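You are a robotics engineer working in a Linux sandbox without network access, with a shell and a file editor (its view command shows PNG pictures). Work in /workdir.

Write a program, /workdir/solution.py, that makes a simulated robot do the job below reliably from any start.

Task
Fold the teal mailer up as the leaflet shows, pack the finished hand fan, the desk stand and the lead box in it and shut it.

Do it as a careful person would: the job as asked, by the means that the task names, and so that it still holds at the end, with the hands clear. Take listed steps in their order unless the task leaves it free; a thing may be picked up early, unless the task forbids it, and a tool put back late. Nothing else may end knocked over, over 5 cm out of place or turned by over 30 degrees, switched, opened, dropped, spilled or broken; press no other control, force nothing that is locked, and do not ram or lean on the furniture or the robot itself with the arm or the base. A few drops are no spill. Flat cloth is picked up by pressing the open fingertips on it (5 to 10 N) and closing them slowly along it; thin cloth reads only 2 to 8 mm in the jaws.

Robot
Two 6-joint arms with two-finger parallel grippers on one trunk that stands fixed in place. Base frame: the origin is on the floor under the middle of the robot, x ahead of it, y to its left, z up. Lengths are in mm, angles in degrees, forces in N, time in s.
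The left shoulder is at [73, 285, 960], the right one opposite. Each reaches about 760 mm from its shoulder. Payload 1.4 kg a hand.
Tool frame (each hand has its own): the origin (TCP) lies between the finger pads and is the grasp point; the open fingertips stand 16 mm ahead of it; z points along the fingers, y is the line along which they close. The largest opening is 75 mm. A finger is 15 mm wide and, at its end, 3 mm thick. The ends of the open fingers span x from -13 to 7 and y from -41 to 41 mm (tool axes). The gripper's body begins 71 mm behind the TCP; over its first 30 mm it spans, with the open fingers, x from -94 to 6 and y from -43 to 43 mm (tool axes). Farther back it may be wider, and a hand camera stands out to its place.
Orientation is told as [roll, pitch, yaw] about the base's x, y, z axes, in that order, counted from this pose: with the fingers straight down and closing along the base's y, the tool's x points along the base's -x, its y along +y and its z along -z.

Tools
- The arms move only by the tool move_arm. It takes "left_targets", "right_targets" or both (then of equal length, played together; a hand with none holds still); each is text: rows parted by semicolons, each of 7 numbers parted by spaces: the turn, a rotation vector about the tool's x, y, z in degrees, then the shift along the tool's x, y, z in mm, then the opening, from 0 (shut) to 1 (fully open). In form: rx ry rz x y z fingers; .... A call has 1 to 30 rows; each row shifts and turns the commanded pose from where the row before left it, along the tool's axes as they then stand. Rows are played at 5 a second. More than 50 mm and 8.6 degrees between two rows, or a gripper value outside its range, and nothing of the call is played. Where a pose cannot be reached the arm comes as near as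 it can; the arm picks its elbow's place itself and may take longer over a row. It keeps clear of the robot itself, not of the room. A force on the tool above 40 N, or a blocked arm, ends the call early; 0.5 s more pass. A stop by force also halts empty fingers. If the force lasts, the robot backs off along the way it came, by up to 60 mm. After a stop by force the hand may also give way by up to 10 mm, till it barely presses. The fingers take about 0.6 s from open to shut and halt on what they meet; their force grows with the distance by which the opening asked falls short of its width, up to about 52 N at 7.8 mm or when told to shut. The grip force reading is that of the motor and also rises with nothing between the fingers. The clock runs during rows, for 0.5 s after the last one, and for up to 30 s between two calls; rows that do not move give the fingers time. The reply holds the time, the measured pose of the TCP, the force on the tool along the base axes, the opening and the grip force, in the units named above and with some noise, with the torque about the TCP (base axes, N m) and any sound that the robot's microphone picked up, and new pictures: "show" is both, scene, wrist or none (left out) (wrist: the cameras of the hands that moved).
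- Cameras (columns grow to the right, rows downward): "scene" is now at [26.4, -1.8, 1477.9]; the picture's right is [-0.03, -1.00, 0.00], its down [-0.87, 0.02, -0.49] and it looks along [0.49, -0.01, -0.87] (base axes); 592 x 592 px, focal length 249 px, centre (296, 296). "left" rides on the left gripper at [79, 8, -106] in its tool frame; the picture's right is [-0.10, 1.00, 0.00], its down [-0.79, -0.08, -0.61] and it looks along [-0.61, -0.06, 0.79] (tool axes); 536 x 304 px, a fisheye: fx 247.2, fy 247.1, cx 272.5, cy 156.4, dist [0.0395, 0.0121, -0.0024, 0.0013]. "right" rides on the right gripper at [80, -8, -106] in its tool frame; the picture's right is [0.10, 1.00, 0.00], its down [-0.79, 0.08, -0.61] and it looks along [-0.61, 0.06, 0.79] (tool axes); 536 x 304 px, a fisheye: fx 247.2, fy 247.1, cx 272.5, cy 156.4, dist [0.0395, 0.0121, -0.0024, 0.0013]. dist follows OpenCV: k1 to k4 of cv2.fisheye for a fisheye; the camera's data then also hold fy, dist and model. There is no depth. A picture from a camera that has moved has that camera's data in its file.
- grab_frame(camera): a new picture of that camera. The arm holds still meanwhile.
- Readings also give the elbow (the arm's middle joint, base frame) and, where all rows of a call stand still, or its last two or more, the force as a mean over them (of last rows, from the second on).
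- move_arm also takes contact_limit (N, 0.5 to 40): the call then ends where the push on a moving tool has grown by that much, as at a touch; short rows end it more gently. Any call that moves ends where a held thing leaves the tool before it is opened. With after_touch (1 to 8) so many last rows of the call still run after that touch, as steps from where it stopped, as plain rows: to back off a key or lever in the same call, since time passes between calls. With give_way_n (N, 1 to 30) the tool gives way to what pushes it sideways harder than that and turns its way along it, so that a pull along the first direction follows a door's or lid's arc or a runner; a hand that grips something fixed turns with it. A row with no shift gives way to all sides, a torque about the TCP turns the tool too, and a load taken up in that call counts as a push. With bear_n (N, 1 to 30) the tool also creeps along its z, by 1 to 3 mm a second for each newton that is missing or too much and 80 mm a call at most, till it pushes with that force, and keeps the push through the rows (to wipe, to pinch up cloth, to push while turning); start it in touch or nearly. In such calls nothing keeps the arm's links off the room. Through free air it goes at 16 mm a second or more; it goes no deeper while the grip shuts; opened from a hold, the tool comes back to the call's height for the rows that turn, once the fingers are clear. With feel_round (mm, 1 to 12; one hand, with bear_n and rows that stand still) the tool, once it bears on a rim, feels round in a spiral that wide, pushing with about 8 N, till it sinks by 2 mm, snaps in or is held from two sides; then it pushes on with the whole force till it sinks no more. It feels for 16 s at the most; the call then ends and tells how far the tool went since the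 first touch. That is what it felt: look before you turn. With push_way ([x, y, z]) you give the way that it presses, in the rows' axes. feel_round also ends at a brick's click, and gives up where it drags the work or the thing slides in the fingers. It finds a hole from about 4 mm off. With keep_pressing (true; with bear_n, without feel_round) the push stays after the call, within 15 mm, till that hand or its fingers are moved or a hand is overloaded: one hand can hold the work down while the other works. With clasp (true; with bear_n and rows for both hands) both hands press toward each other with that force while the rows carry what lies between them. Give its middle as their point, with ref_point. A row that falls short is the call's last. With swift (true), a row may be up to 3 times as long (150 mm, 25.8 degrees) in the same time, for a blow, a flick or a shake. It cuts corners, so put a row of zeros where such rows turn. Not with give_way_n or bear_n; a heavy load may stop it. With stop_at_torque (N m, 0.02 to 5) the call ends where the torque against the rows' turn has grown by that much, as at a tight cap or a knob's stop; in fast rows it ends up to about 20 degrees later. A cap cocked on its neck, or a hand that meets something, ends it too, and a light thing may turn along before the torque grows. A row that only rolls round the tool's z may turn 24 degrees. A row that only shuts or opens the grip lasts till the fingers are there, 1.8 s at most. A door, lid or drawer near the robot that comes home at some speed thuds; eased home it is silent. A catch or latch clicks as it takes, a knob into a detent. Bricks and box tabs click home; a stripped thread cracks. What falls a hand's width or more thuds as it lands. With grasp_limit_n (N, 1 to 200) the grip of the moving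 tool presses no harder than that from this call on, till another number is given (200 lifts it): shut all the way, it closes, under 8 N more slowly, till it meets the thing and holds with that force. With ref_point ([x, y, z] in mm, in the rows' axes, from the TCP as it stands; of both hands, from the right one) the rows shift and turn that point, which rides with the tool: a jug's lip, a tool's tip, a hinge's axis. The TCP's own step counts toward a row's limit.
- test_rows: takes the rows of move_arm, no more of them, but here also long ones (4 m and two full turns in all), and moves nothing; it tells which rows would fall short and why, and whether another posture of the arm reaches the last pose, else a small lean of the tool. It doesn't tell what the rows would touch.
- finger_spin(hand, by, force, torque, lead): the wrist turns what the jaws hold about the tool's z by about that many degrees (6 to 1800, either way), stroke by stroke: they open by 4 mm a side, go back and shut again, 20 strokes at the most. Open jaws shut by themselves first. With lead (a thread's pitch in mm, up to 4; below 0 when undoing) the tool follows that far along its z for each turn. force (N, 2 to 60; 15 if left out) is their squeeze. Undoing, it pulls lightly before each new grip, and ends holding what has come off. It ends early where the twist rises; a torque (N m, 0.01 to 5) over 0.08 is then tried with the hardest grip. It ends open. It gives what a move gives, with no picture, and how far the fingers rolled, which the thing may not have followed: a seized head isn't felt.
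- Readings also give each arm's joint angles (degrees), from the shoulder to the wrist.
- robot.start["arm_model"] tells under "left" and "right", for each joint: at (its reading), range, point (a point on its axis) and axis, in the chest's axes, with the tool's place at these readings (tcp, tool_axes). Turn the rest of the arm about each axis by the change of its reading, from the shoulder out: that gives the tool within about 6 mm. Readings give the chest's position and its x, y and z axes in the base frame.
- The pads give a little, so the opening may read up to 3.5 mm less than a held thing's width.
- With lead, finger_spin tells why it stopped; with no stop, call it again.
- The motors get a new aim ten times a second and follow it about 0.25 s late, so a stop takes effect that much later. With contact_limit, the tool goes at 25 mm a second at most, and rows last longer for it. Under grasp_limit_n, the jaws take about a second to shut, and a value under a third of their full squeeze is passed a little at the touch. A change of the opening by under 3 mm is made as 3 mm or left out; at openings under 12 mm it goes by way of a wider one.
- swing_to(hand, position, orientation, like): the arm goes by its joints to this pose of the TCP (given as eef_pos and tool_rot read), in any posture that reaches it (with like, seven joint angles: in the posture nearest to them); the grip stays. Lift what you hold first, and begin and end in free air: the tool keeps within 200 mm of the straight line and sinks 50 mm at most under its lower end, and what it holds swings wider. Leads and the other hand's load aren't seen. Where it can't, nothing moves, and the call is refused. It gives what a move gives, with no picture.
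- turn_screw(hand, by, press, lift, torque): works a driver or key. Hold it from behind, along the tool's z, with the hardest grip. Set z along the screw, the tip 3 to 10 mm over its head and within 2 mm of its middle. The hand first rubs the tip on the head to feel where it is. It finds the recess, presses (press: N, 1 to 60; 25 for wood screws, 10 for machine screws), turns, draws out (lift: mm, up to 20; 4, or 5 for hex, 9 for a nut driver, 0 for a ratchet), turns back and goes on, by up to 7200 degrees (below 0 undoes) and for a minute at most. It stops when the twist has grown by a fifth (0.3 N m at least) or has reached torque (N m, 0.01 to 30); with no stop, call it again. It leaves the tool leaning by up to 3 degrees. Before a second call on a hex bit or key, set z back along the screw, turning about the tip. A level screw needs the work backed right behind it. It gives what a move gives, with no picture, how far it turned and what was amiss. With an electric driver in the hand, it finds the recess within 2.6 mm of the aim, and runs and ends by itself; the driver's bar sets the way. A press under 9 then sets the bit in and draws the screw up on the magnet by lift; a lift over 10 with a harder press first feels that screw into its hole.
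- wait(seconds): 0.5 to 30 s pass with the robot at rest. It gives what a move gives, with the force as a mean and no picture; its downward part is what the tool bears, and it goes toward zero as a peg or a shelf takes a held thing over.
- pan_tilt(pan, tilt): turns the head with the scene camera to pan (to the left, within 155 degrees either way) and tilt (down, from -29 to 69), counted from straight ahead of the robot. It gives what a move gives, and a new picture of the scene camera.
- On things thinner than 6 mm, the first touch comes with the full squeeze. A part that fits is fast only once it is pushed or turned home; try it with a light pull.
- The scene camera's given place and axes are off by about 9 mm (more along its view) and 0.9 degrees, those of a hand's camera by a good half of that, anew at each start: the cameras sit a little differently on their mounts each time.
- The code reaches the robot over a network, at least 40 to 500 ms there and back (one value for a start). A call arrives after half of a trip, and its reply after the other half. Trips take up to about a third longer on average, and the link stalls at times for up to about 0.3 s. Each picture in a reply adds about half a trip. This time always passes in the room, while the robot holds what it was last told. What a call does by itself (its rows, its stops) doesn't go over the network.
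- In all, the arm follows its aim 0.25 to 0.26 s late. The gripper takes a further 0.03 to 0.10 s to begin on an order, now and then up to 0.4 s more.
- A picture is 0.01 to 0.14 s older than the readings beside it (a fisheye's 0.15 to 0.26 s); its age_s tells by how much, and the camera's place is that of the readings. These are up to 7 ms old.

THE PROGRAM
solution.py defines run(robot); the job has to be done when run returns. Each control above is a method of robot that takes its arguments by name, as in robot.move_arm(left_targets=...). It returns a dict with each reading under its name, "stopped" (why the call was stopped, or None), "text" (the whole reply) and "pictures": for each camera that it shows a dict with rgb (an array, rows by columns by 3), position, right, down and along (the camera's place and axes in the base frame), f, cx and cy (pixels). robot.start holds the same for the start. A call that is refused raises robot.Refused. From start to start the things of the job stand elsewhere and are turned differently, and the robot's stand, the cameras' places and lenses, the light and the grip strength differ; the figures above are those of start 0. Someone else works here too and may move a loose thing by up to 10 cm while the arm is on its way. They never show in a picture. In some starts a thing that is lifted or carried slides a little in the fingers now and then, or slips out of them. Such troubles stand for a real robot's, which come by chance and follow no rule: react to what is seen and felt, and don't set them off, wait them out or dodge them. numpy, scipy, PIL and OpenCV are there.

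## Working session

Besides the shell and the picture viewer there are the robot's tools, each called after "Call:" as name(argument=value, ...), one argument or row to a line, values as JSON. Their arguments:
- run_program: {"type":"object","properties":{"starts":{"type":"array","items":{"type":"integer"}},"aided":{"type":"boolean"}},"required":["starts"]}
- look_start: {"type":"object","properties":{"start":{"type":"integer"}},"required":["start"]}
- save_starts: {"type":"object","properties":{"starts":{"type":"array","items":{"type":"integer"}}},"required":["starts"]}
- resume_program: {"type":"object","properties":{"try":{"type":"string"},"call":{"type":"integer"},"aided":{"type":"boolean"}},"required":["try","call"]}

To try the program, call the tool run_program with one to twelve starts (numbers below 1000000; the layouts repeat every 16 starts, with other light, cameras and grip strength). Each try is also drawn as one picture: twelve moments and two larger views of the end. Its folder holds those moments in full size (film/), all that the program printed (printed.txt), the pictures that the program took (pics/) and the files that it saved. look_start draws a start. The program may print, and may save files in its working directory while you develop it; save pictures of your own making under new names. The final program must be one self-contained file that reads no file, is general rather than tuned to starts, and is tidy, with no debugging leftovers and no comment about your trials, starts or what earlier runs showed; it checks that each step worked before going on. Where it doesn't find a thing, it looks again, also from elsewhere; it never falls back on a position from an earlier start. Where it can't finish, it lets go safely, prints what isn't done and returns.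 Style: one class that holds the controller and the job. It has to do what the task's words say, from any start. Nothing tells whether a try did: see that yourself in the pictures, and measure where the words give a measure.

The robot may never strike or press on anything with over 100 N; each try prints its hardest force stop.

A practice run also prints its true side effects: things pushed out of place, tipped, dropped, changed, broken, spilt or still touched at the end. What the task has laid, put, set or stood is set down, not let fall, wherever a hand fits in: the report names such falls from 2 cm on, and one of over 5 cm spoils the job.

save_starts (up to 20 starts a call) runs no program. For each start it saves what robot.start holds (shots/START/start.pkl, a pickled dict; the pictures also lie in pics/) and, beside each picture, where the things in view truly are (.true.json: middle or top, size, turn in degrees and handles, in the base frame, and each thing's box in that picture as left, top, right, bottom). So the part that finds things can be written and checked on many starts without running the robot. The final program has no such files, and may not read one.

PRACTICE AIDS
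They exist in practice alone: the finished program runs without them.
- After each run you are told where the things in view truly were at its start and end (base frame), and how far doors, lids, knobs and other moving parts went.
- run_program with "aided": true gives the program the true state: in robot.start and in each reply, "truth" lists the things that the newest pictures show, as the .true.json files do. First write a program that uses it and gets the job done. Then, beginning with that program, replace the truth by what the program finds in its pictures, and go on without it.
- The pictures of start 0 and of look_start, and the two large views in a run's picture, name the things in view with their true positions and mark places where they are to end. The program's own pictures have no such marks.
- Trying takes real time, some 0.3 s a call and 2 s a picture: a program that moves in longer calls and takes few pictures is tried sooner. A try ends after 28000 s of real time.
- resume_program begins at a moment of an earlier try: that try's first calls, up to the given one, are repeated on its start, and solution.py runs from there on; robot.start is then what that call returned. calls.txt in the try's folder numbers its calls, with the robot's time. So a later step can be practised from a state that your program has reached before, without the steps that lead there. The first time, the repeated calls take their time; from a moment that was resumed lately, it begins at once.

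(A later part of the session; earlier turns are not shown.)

```bash
cd /workdir; tail -n +5 runs/041*/log.txt
```

```text
[76 122s] bw 60: l [128.5 123.5 131.7] e=[5.4 1.3 0.2] r=5.3 F=[ 2.1 -2.  -2.6] o=2.1 | box 383 -11 741 2 0 bw=56 lwing=36
[79 127s] regrip: l [164.4 127.5 105.2] e=[9.8 4.8 4.4] r=1.9 F=[-1.9  0.8  1.5] o=2.1 | box 385 -10 741 0 0 bw=35 lwing=33 l=8
[86 142s] round: r [ 142.7 -124.1  114.9] e=[0.4 1.8 4.8] r=0.3 F=[ 1.4  0.8 -0.2] o=60.1 | box 373 -15 742 0 0 bw=43 lwing=27 l=5
[89 144s] two: r [ 138.4 -122.7  115.1] e=[-3.8  3.3  5. ] r=3.2 F=[-5.8  0.2 -0.5] o=2.1 | box 367 -11 746 -3 2 bw=42 lwing=30 low=2 l=7 rwing=7
[92 148s] carried: l [ 84.1 127.8 130.2] e=[-3.1  1.3 -2.9] r=2.2 F=[-2.5 -1.  -1.2] o=2.1 | box 350 -11 744 1 1 bw=56 l=21
[94 152s] bw 120: l [ -5.5 127.3 111.4] e=[-4.8  0.9 -7.1] r=2.1 F=[ 1.5  2.2 -2. ] o=2.1 | box 308 -16 742 3 0 bw=48 lwing=-7 l=71 rwing=-3
[96 155s] bw 150: l [-56.4 126.8  61.6] e=[-5.9  0.4 -9. ] r=3.7 F=[-0.9  3.5  1.2] o=2.1 | box 266 -16 748 1 6 lwing=-5 l=129 rwing=-5
[98 163s] held: r [ -52.8 -127.8   64.1] e=[-2.4 -1.4 -6.5] r=2.0 F=[ 0.4 -3.5  2.6] o=2.1 | box 268 -16 746 1 4 bw=25 lwing=-6 l=127 rwing=-6
[100 167s] back: l [ 92.  128.6 126.9] e=[ 4.7  2.1 -6.3] r=1.5 F=[-1.2  0.5 -0.8] o=2.1 | box 339 -10 753 1 6 bw=27 l=48
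== MARK bw call 100 t 167.1
[102 171s] tipped: l [168.8 125.6  94.6] e=[6.6 2.  1.6] r=1.8 F=[-4.9 -0.7 -0.4] o=2.1 | box 351 1 821 -2 34 bw=27 lwing=32 l=46 rwing=22
[106 180s] round: r [-57.3 -44.7 106.6] e=[-1.6  4.7  0.6] r=0.9 F=[-2.  -1.1  0. ] o=67.6 | box 365 -27 801 7 34 lwing=17 l=45 row=3
[109 183s] front pinch: r [-47.7 -37.2 115.8] e=[ 8.  12.1  9.8] r=3.0 F=[-1.8 -1.2  2.7] o=2.1 | box 366 -25 804 6 40 fw=18 lwing=18 l=44 row=4
[111 186s] released: r [-46.9 -37.4 115.9] e=[ 8.9 12.   9.9] r=3.1 F=[-2.1 -1.4  2.2] o=2.1 | box 366 -25 803 6 41 bw=34 fw=17 lwing=10 row=4
[113 188s] down: r [-58.3 -53.1  30.3] e=[ 5.7 -3.7 -4.6] r=2.9 F=[-1.5 -0.7  1.4] o=2.1 | box 364 -53 753 2 5 bw=28 fw=85 lwing=10 l=58 rbe=7 rfe=-6 row=5
[116 195s] fw 120: r [-44.5 -55.1  22.9] e=[ 5.9 -5.7 -9.1] r=3.9 F=[-0.8 -0.2  3.2] o=2.1 | box 373 -58 748 -1 3 bw=28 fw=111 l=59 rfe=-5 row=3
[118 197s] fw 90: r [-76.9 -63.2  21.8] e=[-14.  -13.8 -13.1] r=5.0 F=[ 1.6 -0.2 -0.2] o=2.1 | box 347 -68 746 -1 2 bw=28 fw=94 l=59 rfe=-3 row=2
== MARK end call 118 t 196.8
```

```bash
cd /workdir; ls dev; ls runs | tail -5
```

```text
base.py
cl.py
ctl.py
dbg.py
e1.py
e10.py
e11.py
e12.py
e13.py
e14.py
e2.py
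e3.py
e4.py
e5.py
e6.py
e7.py
e8.py
e9.py
fit0.py
fit1.py
fitf.py
fitk.py
fitk2.py
fitk3.py
fits.pkl
g0.py
g1.py
g2.py
geo.py
jq.py
kin.py
layouts.pkl
mk.py
mk.sh
old_g2_a.txt
plan.py
sheet.py
sim.py
summ.py
t.py
t_ik.py
tips.py
vis.py
037_start0
038_start0
039_start0
040_start0
041_start0
```

```bash
cd /workdir; cat dev/g0.py; cat dev/g1.py
```

```text
"""Fold the teal mailer, pack the fan, the desk stand and the lead box in it, and shut it.

Lengths are in mm and angles in degrees.  The box frame has its origin on the table under the
middle of the mailer's floor, x toward the lid, y to the left and z up.
"""
import math

import cv2
import numpy as np
from scipy.ndimage import map_coordinates
from scipy.spatial.transform import Rotation

HANDS = ('left', 'right')
SIDE = {'left': 1, 'right': -1}
OTHER = {'left': 'right', 'right': 'left'}
X, Y, Z = np.eye(3)
TIP, OUTER_TIP = (0, 0, 16), (0, 37.5, 16)                   # spots of the left tool
DOWN = np.diag([-1.0, 1.0, -1.0])
TABLE = 740.0
CARD = 3.0

JOINT_RANGE = np.array([[-148, 173], [-88, 118], [2, 175], [-88, 88], [2, 178], [-118, 118]], float)
STIFFNESS = np.radians([75, 75, 75, 14, 12, 10])            # N m per degree
FRICTION = np.array([[0.27, 0.2, 0.15, 1.1, 0.75, 0.9],      # degrees that a moving joint trails,
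                     [0, 0.26, 0.32, 1.0, 0, 0]])           # and how that grows with its load

# One half of the flat blank's outline, from the thumb notch round to the middle of the tuck flap.
OUTLINE = [(-128.3, 10), (-128.3, 109.8), (-125.8, 109.8), (-125.8, 144), (-112, 170), (-70, 170),
           (-65.5, 170), (-65.5, 179.5), (-61.5, 179.5), (-59, 249), (59, 249), (61.5, 179.5),
           (65.5, 179.5), (65.5, 170), (70, 170), (112, 170), (125.8, 144), (125.8, 109.8),
           (129, 109.8), (129, 101.7), (133, 101.7), (137.5, 116), (147, 131), (165, 147.5),
           (185, 158), (228, 158), (249, 101.7), (253.7, 101.7), (253.7, 98), (297, 98), (308, 93),
           (312, 83), (312, 0)]
BLANK = np.array(OUTLINE + [(x, -y) for x, y in OUTLINE[-2::-1]], float)


class Failed(Exception):
    """A step of the job could not be done."""


def vec(*values):
    return np.array(values, float)


def unit(v):
    return np.asarray(v, float) / np.linalg.norm(v)


def turn(axis, degrees):
    return Rotation.from_rotvec(unit(axis) * math.radians(degrees)).as_matrix()


def from_rotvec(degrees):
    return Rotation.from_rotvec(np.radians(degrees)).as_matrix()


def to_rotvec(matrix):
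    return np.degrees(Rotation.from_matrix(matrix).as_rotvec())


def sind(degrees):
    return math.sin(math.radians(degrees))


def cosd(degrees):
    return math.cos(math.radians(degrees))


def slant(tilt, toward=0.0):
    """The lean of a hand that is tilted outward and then swung round toward the robot."""
    return tilt * cosd(toward), tilt * sind(toward), -toward


def leaning(out, near=0.0, yaw=0.0):
    """The left tool's axes when it leans outward and toward the robot, with its camera turned outward."""
    return from_rotvec(vec(-out, -near, 0)) @ turn(Z, -yaw) @ DOWN


def forward(hand, q):
    """The TCP's place and axes at these six joint angles, and the Jacobian there (m, rad)."""
    s = SIDE[hand]
    points = np.array([[60, 0, 960], [80, 0, 960], [80, 0, 1224], [325, 0, 1284], [399, 0, 1284],
                       [399, 0, 1284]], float) + 300 * s * Y
    axes = np.array([-s * Z, Y, Y, Y, s * Z, -s * X])
    turns = from_rotvec(axes * (q - vec(0, 0, 90, 0, 90, 0))[:, None])
    R, p = np.eye(3), np.zeros(3)
    for i in range(6):
        shift = points[i] - turns[i] @ points[i]
        points[i], axes[i] = R @ points[i] + p, R @ axes[i]
        p, R = R @ shift + p, R @ turns[i]
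    p = R @ vec(565.3, 300 * s, 1240) + p
    return p, R @ np.column_stack([-Z, Y, X]), np.vstack([np.cross(axes, p - points).T / 1000, axes.T])


def inverse(hand, p, R):
    """The six joint angles for a pose of the TCP, or None where it is out of reach."""
    s = SIDE[hand]
    wrist = p - 166.3 * R[:, 2] - 44 * R[:, 0] - vec(60, 300 * s, 960)
    yaw = math.atan2(wrist[1], wrist[0])
    ahead, across = vec(math.cos(yaw), math.sin(yaw), 0), vec(-math.sin(yaw), math.cos(yaw), 0)
    pitch = math.atan2(-R[2, 2], R[:, 2] @ ahead)
    link = ahead * math.cos(pitch) - Z * math.sin(pitch)
    reach, height = (wrist - 74 * link) @ ahead - 20, (wrist - 74 * link)[2]
    upper, fore, span = 264.0, math.hypot(245, 60), math.hypot(reach, height)
    if not upper - fore < span < upper + fore:
        return None
    lift = math.atan2(height, reach) + math.acos((upper ** 2 + span ** 2 - fore ** 2) / (2 * upper * span))
    slope = math.atan2(height - upper * math.sin(lift), reach - upper * math.cos(lift)) - math.atan2(60, 245)
    level = np.cross(across, link)
    roll = math.atan2(R[:, 0] @ np.cross(R[:, 2], level), R[:, 0] @ level)
    swing = math.asin(np.clip(R[:, 2] @ across, -1, 1))
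    bend = (pitch + slope + math.pi) % (2 * math.pi) - math.pi
    return np.degrees([-s * yaw, math.pi / 2 - lift, lift - slope, bend, math.pi / 2 + s * swing, -s * roll])


def slack(hand, p, R):
    """How many degrees the nearest joint is from the end of its range at a pose."""
    q = inverse(hand, p, R)
    if q is None:
        return -99.0
    return float(min((q - JOINT_RANGE[:, 0]).min(), (JOINT_RANGE[:, 1] - q).min(), q[2] - 22))


def within_reach(hand, p, R):
    """This pose, or the nearest one that the arm reaches by leaning the tool about its fingertips."""
    across = np.cross(Z, p - vec(60, 300 * SIDE[hand], 0))
    for lean in sorted(range(-40, 41, 2), key=abs):
        leaned = turn(across, lean) @ R
        place = p + 16 * (R - leaned)[:, 2]
        if slack(hand, place, leaned) > 3:
            return place, leaned
    raise Failed(f'the {hand} hand cannot reach {np.round(p)}')


def project(picture, place, axes, points):
    """Pixels of points for a camera at this place, with these axes (right, down, along)."""
    d = (points - place) @ axes
    if 'dist' not in picture:
        return d[..., :2] / np.maximum(d[..., 2:], 1.0) * picture['f'] + vec(picture['cx'], picture['cy'])
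    r = np.hypot(d[..., 0], d[..., 1]) + 1e-9
    t = np.arctan2(r, d[..., 2])
    bent = t * np.polyval([*picture['dist'][::-1], 1], np.minimum(t, 1.5) ** 2)
    return d[..., :2] * (bent / r)[..., None] * vec(picture['f'], picture['fy']) + vec(picture['cx'], picture['cy'])


def sample(image, pixels):
    return map_coordinates(image, [pixels[..., 1] - 0.5, pixels[..., 0] - 0.5], order=1, cval=np.nan)


def colours(picture):
    """How teal, how bright and how blue each pixel is."""
    r, g, b = np.moveaxis(cv2.GaussianBlur(picture['rgb'].astype(np.float32), (0, 0), 0.7), -1, 0)
    return (g - r) / (g + r + 20), (r + g + b) / 3, (b - g) / (b + g + 20)


def camera_axes(picture):
    u, _, v = np.linalg.svd(np.column_stack([picture['right'], picture['down'], picture['along']]))
    return u @ v


def along_polygon(corners, spacing):
    """Points along a polygon's longer sides, and the sides' directions there."""
    points, ways = [], []
    for a, b in zip(corners[:-1], corners[1:]):
        count = int(np.linalg.norm(b - a) / spacing - 0.4)
        points += [a + (b - a) * (i + 0.5) / count for i in range(count)]
        ways += [unit(b - a)] * max(count, 0)
    return np.array(points), np.array(ways)


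class MailerJob:
    def __init__(self, robot):
        self.robot = robot
        self.reading = robot.start
        self.command = {hand: self.read_pose(hand) for hand in HANDS}
        self.goal = dict(self.command)
        self.opening = {hand: min(1.0, self.reading[hand + '_opening'] / 75) for hand in HANDS}
        self.heading = {hand: np.zeros(6) for hand in HANDS}
        self.push = {hand: np.zeros(3) for hand in HANDS}
        self.trim = {hand: np.zeros(6) for hand in HANDS}
        self.error = {hand: np.zeros(24) for hand in HANDS}
        self.origin, self.yaw = vec(350, 0, TABLE), 0.0
        self.head = self.held = None

    # ------------------------------------------------------------------ the arms

    def call(self, control, **arguments):
        reply = getattr(self.robot, control)(**arguments)
        if 'left_eef_pos' in reply:
            self.reading = reply
        return reply

    def read_pose(self, hand):
        angles = Rotation.from_euler('xyz', self.reading[hand + '_tool_rot'], degrees=True)
        return vec(*self.reading[hand + '_eef_pos']), angles.as_matrix() @ DOWN

    def read_joints(self, hand):
        q = inverse(hand, *self.read_pose(hand))
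        return np.delete(vec(*self.reading[hand + '_joint angles']), 2) if q is None else q

    @staticmethod
    def weight_torque(hand, q):
        """The torque that a kilogram at the hand's middle puts on each joint."""
        _, R, J = forward(hand, q)
        return -9.81 * (J[2] + np.cross(J[3:].T, R @ vec(-0.04, 0, -0.11))[:, 2])

    def trail(self, hand, q):
        """By how much friction holds each joint back from its command."""
        return (FRICTION[0] + FRICTION[1] * np.abs(self.weight_torque(hand, q))) * self.heading[hand]

    def misreading(self, hand, q):
        """By how much the joints truly stand off their readings: an offset and a sag."""
        return self.error[hand][:6] + self.error[hand][6:12] * self.weight_torque(hand, q)

    def pose(self, hand):
        """Where the TCP truly is."""
        q = self.read_joints(hand)
        return forward(hand, q + self.misreading(hand, q))[:2]

    def joints_for(self, hand, p, R):
        """The readings at which the TCP truly has this pose."""
        q = inverse(hand, *within_reach(hand, p, R))
        return q - self.misreading(hand, q - self.misreading(hand, q))

    def swing(self, hand, p, R):
        """Go to a pose through free air, which also makes the commanded pose known."""
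        q = self.joints_for(hand, p, R)
        self.heading[hand] = np.sign(q - self.read_joints(hand))
        self.command[hand] = forward(hand, q + self.trail(hand, q))[:2]
        angles = Rotation.from_matrix(self.command[hand][1] @ DOWN).as_euler('xyz', degrees=True)
        self.call('swing_to', hand=hand, position=self.command[hand][0].tolist(), orientation=angles.tolist(),
                  like=np.insert(q, 2, 0).tolist())
        self.goal[hand], self.push[hand], self.trim[hand] = (p, R), np.zeros(3), np.zeros(6)

    def move(self, left=None, right=None, step=25.0, show=None, **options):
        """Take one hand or both through waypoints (place, axes, opening, force on the work).

        What a waypoint leaves out stays as it is.  Each joint is led by what friction and the
        force will hold it back.
        """
        ways = {}
        for hand, way in (('left', left), ('right', right)):
            if way is not None:
                ways[hand] = [(*self.goal[hand], self.opening[hand], self.push[hand])]
                for point in way:
                    point = (*point, None, None, None, None)[:4]
                    ways[hand].append(tuple(old if new is None else new for old, new in zip(ways[hand][-1], point)))
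        rows = {hand: [] for hand in ways}
        for i in range(1, max(map(len, ways.values()))):
            legs = {hand: (way[min(i, len(way)) - 1], way[min(i, len(way) - 1)]) for hand, way in ways.items()}
            count = max(max((np.linalg.norm(b[0] - a[0]) + 2.5 * np.linalg.norm(b[3] - a[3])) / step,
                            np.linalg.norm(to_rotvec(a[1].T @ b[1])) / 6.5, 1) for a, b in legs.values())
            for hand, (a, b) in legs.items():
                spin = to_rotvec(a[1].T @ b[1])
                rows[hand] += [(a[0] + t * (b[0] - a[0]), a[1] @ from_rotvec(t * spin), b[2], a[3] + t * (b[3] - a[3]))
                               for t in np.linspace(0, 1, math.ceil(count - 1e-6) + 1)[1:]]
        total = len(next(iter(rows.values())))
        for first in range(0, total, 24):
            aims = {hand: [self.aim(hand, *row) for row in rows[hand][first:first + 24]] for hand in ways}
            last = first + 24 >= total
            reply = self.play(aims, **options, **({'show': show} if show and last else {}))
            if reply['stopped']:
                break
        return reply

    def aim(self, hand, p, R, opening, push):
        """The pose to command so that the hand comes to (p, R) and pushes with this force."""
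        q = self.joints_for(hand, p, R)
        arm = forward(hand, q)[2].T @ np.vstack([np.eye(3), np.cross(R[:, 2] * 0.016, np.eye(3)).T])
        change = q - self.joints_for(hand, *self.goal[hand])
        self.heading[hand] = np.clip(self.heading[hand] + change / 0.15, -1, 1)
        self.goal[hand], self.opening[hand], self.push[hand] = (p, R), opening, push
        q = q + self.trail(hand, q) + arm @ push / STIFFNESS + self.trim[hand]
        return (*forward(hand, np.clip(q, JOINT_RANGE[:, 0] + 1, JOINT_RANGE[:, 1] - 1))[:2], opening)

    def play(self, aims, **options):
        """Send commanded poses as rows, halving those that are too long for one row."""
        texts = {hand: [] for hand in aims}
        for i in range(len(next(iter(aims.values())))):
            parts = max(max(np.linalg.norm(aims[hand][i][0] - self.command[hand][0]) / 48,
                            np.linalg.norm(to_rotvec(self.command[hand][1].T @ aims[hand][i][1])) / 8.4, 1)
                        for hand in aims)
            parts = math.ceil(parts)
            for hand in aims:
                (p0, R0), (p1, R1, opening) = self.command[hand], aims[hand][i]
                spin = to_rotvec(R0.T @ R1) / parts
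                for k in range(parts):
                    shift = (R0 @ from_rotvec(spin * k)).T @ (p1 - p0) / parts
                    texts[hand].append(' '.join(f'{v:.3f}' for v in (*spin, *shift, opening)))
                self.command[hand] = (p1, R1)
        for first in range(0, len(texts[hand]), 30):
            reply = self.call('move_arm', **{h + '_targets': '; '.join(texts[h][first:first + 30]) for h in aims},
                              **options)
            if reply['stopped'] or 'short' in reply['text']:
                for h in aims:
                    self.command[h], self.goal[h] = self.read_pose(h), self.pose(h)
                    self.push[h], self.trim[h], self.heading[h] = np.zeros(3), np.zeros(6), np.zeros(6)
                return dict(reply, stopped=reply['stopped'] or 'fell short')
        return reply

    def settle(self, *hands, within=1.5, tries=3):
        """Take out what is left of the joints' lag while the hands are in free air."""
        for _ in range(tries):
            late = [h for h in hands if np.linalg.norm(self.pose(h)[0] - self.goal[h][0]) > within]
            if not late:
                return
            for hand in late:
                lag = self.joints_for(hand, *self.goal[hand]) - self.read_joints(hand)
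                far = np.abs(lag) > vec(0.08, 0.08, 0.1, 0.2, 0.2, 0.4)
                onward = far & (lag * self.heading[hand] > 0.9 * np.abs(lag))
                self.trim[hand] = np.clip(self.trim[hand] + np.where(onward, lag, 0), -2, 2)
                self.heading[hand] = np.where(far, np.sign(lag), self.heading[hand])
            self.move(**{hand: [()] for hand in late})

    # ------------------------------------------------------------------ frames

    def axes(self):
        return turn(Z, self.yaw)

    def to_base(self, point):
        return self.origin + np.asarray(point, float) @ self.axes().T

    def to_box(self, point):
        return (point - self.origin) @ self.axes()

    def at(self, point, R, opening=None, push=(0, 0, 0), spot=(0, 0, 16)):
        """The waypoint that puts a spot of the tool at a point of the box frame."""
        R = self.axes() @ R
        return self.to_base(point) - R @ vec(*spot), R, opening, self.axes() @ vec(*push)

    def where(self, hand, spot=(0, 0, 16)):
        p, R = self.pose(hand)
        return self.to_box(p + R @ vec(*spot))

    # ------------------------------------------------------------------ the cameras

    def shot(self, camera, reply=None):
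        """A picture, with the camera's calibrated place and axes added to it."""
        reply = reply or self.call('grab_frame', camera=camera)
        picture = dict(reply['pictures'][camera], name=camera)
        picture['teal'], picture['bright'], picture['blue'] = colours(picture)
        place, axes = vec(*picture['position']), camera_axes(picture)
        if camera == 'scene':
            picture['view'] = self.head or (place, axes)
        else:
            p, R = self.read_pose(camera)
            picture['joints'], picture['mount'] = self.read_joints(camera), (R.T @ (place - p), R.T @ axes)
            picture['view'] = self.hand_view(picture, self.error[camera])
        return picture

    def hand_view(self, picture, error):
        hand, q = picture['name'], picture['joints']
        p, R, _ = forward(hand, q + error[:6] + error[6:12] * self.weight_torque(hand, q))
        return p + R @ (picture['mount'][0] + error[12:15]), R @ from_rotvec(error[15:18]) @ picture['mount'][1]

    def find_blank(self, picture):
        """Place the flat blank by laying its shape over the teal on the table."""
        cell = 4.0
        xs, ys = np.arange(-60, 980, cell), np.arange(-640, 640, cell)
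        ground = np.stack(np.broadcast_arrays(xs[:, None], ys[None], TABLE), -1)
        teal = ((picture['teal'] > 0.12) & (picture['blue'] < 0.09)).astype(np.float32)
        teal = np.nan_to_num(sample(teal, project(picture, *picture['view'], ground)))
        best = (0.0,)
        for yaw in range(-70, 71, 2):
            shape = np.zeros((190, 190), np.float32)
            corners = (BLANK @ turn(Z, yaw)[:2, :2].T / cell + 95)[:, ::-1]
            cv2.fillPoly(shape, [np.round(corners * 16).astype(np.int32)], 1, shift=4)
            shape = (2 * shape - cv2.dilate(shape, np.ones((9, 9)))) / shape.sum()
            score = cv2.filter2D(teal, -1, shape, borderType=cv2.BORDER_CONSTANT)
            i, j = np.unravel_index(score.argmax(), score.shape)
            best = max(best, (score[i, j], xs[i], ys[j], yaw))
        if best[0] < 0.7:
            return False
        self.origin, self.yaw = vec(best[1], best[2], TABLE), float(best[3])
        return True

    def fit_blank(self, picture):
        """The camera's place and axes in the box frame, from the flat blank's outline.

        Also gives the weight matrix of that estimate; None where too little of the outline shows.
        """
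        points, ways = along_polygon(np.c_[BLANK, np.full(len(BLANK), CARD)], 6)
        outward = np.cross(Z, ways)
        place, axes = self.to_box(picture['view'][0]), self.axes().T @ picture['view'][1]
        spread = vec(20, 20, 20, 5, 5, 5) if picture['name'] != 'scene' else vec(15, 15, 15, 2, 2, 2)

        def pixels(x, p):
            return project(picture, place + x[:3], from_rotvec(x[3:]) @ axes, p)

        x = np.zeros(6)
        for reach in (30, 25, 20, 12, 8, 5, 4, 3) if picture['name'] != 'scene' else (8, 5, 3, 3):
            uv = pixels(x, points)
            normal = (pixels(x, points + ways) - uv)[:, ::-1] * vec(1, -1)
            normal /= np.linalg.norm(normal, axis=1)[:, None]
            normal *= np.sign(np.sum(normal * (pixels(x, points + outward) - uv), 1))[:, None]
            s = np.arange(-reach - 3, reach + 3.1, 0.5)
            line = uv[:, None] + s[None, :, None] * normal[:, None]
            teal, bright = sample(picture['teal'], line), sample(picture['bright'], line)
            border = (teal[:, :-12] > 0.13) & (teal[:, 12:] < 0.04) & (bright[:, 12:] > 0.9 * bright[:, :-12])
            drop = np.nan_to_num(np.where(border, teal[:, 4:-8] - teal[:, 8:-4], 0))
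            drop *= np.exp(-0.5 * (s[6:-6] / reach) ** 2)
            good = drop.max(1) > 0.03
            if good.sum() < 40:
                return None
            first = drop.argmax(1)[good]
            across = np.take_along_axis(teal[good], first[:, None] + np.arange(13), 1)
            share = np.clip((across - across[:, -1:]) / (across[:, :1] - across[:, -1:]), 0, 1).sum(1)
            found = uv[good] + (s[first] + 0.5 * share - 0.25)[:, None] * normal[good]
            prior = (reach / 3 / spread) ** 2
            for _ in range(4):
                miss = np.array([np.sum((pixels(x + 0.01 * d, points[good]) - found) * normal[good], 1)
                                 for d in np.vstack([np.zeros(6), np.eye(6)])])
                slope, weight = (miss[1:] - miss[0]) / 0.01, 1 / (1 + (4 * miss[0] / reach) ** 2)
                information = (slope * weight) @ slope.T + np.diag(prior)
                x = x - np.linalg.solve(information, slope @ (weight * miss[0]) + prior * x)
        if np.median(np.abs(miss[0])) > 0.8:
            return None
        return place + x[:3], from_rotvec(x[3:]) @ axes, information

    @staticmethod
    def find_fingertips(pictures):
        """The pixels of the two open fingertips: the ends of what is dark in all of the pictures."""
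        green = np.percentile([p['rgb'][..., 1] for p in pictures], 70, axis=0).astype(np.float32)
        green = cv2.resize(cv2.GaussianBlur(green, (0, 0), 0.6), None, fx=4, fy=4, interpolation=cv2.INTER_CUBIC)
        tips = []
        for sign in (-1, 1):
            u, v = np.round(4 * project(pictures[0], *pictures[0]['mount'], vec(7, 39 * sign, 16))).astype(int)
            window = green[v - 100:v + 200, u - 130:u + 130]
            dark = window < (np.percentile(window, 3) + np.percentile(window, 65)) / 2
            _, labels = cv2.connectedComponents(dark.astype(np.uint8))
            finger = np.bincount(labels[-1][labels[-1] > 0], minlength=1).argmax()
            rows, columns = np.nonzero((labels == finger) & dark)
            if not len(rows) or rows.min() == 0:
                return None
            tips.append(vec(columns[rows < rows.min() + 6].mean() + 0.5 + u - 130, rows.min() + v - 100) / 4)
        return np.array(tips)

    def solve_calibration(self, sights, tips):
        """Fit both arms' misreadings, their cameras' mounts and the blank's place to the sights."""
        spread = np.r_[1, 2.5, 2.5, 3, 1.5, 2, 0.01, 0.6, 0.5, 0.6, 0.6, 0.1, 4, 4, 5, 0.4, 0.4, 0.4]
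        usual = np.r_[np.zeros(6), 0, 0.3, 0, 0.9, 0.6, 0, np.zeros(6)]
        loose = np.diag(vec(1.0, 1.0, 1.0, 0.2, 0.2, 0.2) ** 2)
        weights = [np.linalg.cholesky(np.linalg.inv(np.linalg.inv(fit[2]) + loose)).T for _, fit in sights]

        def misses(x):
            errors = {'left': x[:18], 'right': x[18:36]}
            origin, axes = vec(x[36], x[37], TABLE), turn(Z, x[38])
            out = [(errors[hand] - usual) / spread for hand in HANDS]
            for (picture, fit), weight in zip(sights, weights):
                hand = picture['name']
                place, view = picture['view'] if hand == 'scene' else self.hand_view(picture, errors[hand])
                miss = np.r_[(place - origin) @ axes - fit[0], to_rotvec(axes.T @ view @ fit[1].T)]
                out.append(miss / vec(7, 7, 8, 0.7, 0.7, 0.7) if hand == 'scene' else weight @ miss)
            for hand in HANDS:
                picture = next(p for p, _ in sights if p['name'] == hand)
                place, view = picture['mount'][0] + errors[hand][12:15], from_rotvec(errors[hand][15:18])
                seen = project(picture, place, view @ picture['mount'][1], np.array([[7, -39, 16], [7, 39, 16]]))
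                out.append((seen - tips[hand]).ravel() / 0.5)
            return np.concatenate(out)

        x = np.r_[self.error['left'][:18], self.error['right'][:18], self.origin[:2], self.yaw]
        for _ in range(3):
            miss = misses(x)
            slope = np.array([misses(x + 0.01 * d) - miss for d in np.eye(len(x))]) / 0.01
            x = x - np.linalg.solve(slope @ slope.T, slope @ miss)
        self.error = {'left': x[:18], 'right': x[18:36]}
        self.origin, self.yaw = vec(x[36], x[37], TABLE), x[38]
        return misses(x)[36:]

    def park(self, *hands):
        self.move(**{hand: [(vec(240, 430 * SIDE[hand], 960), DOWN, 1.0, np.zeros(3))] for hand in hands}, step=45)

    def calibrate(self):
        """Find the blank and use it as the target that calibrates the arms and all three cameras."""
        for hand in HANDS:
            self.swing(hand, vec(240, 430 * SIDE[hand], 960), DOWN)
        scene = self.shot('scene', self.call('pan_tilt', pan=0, tilt=58))
        if not self.find_blank(scene):
            raise Failed('the mailer was not found')
        sights, tips = [(scene, self.fit_blank(scene))], {}
        views = [((-10, 150, 90), 10, 0, 0), ((20, 120, 60), 45, 30, 0), ((60, 130, 90), 85, 0, 25),
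                 ((150, 60, 70), 30, 0, -25), ((40, 10, 100), 50, -20, 10), ((0, 190, 50), 0, 35, -10)]
        for hand in HANDS:
            s, pictures = SIDE[hand], []
            for (x, y, z), yaw, inward, ahead in views:
                R = turn(X, -s * inward) @ turn(Y, -ahead) @ turn(Z, -s * yaw) @ DOWN
                point = self.to_base((x, s * y, z)) - 16 * R[:, 2]
                if slack(hand, point, R) > 8:
                    self.move(**{hand: [(point, R, 1.0), ()]}, step=45)
                    pictures.append(self.shot(hand))
            self.park(hand)
            tips[hand] = self.find_fingertips(pictures)
            sights += [(p, fit) for p in pictures for fit in [self.fit_blank(p)] if fit]
        miss = self.solve_calibration(sights, tips)
        self.head = self.to_base(sights[0][1][0]), self.axes() @ sights[0][1][1]
        self.goal = {hand: self.pose(hand) for hand in HANDS}
        self.debug('calibrated', len(sights), np.round(np.std(miss), 2), np.round(np.abs(miss).max(), 2), self.origin, self.yaw)
```

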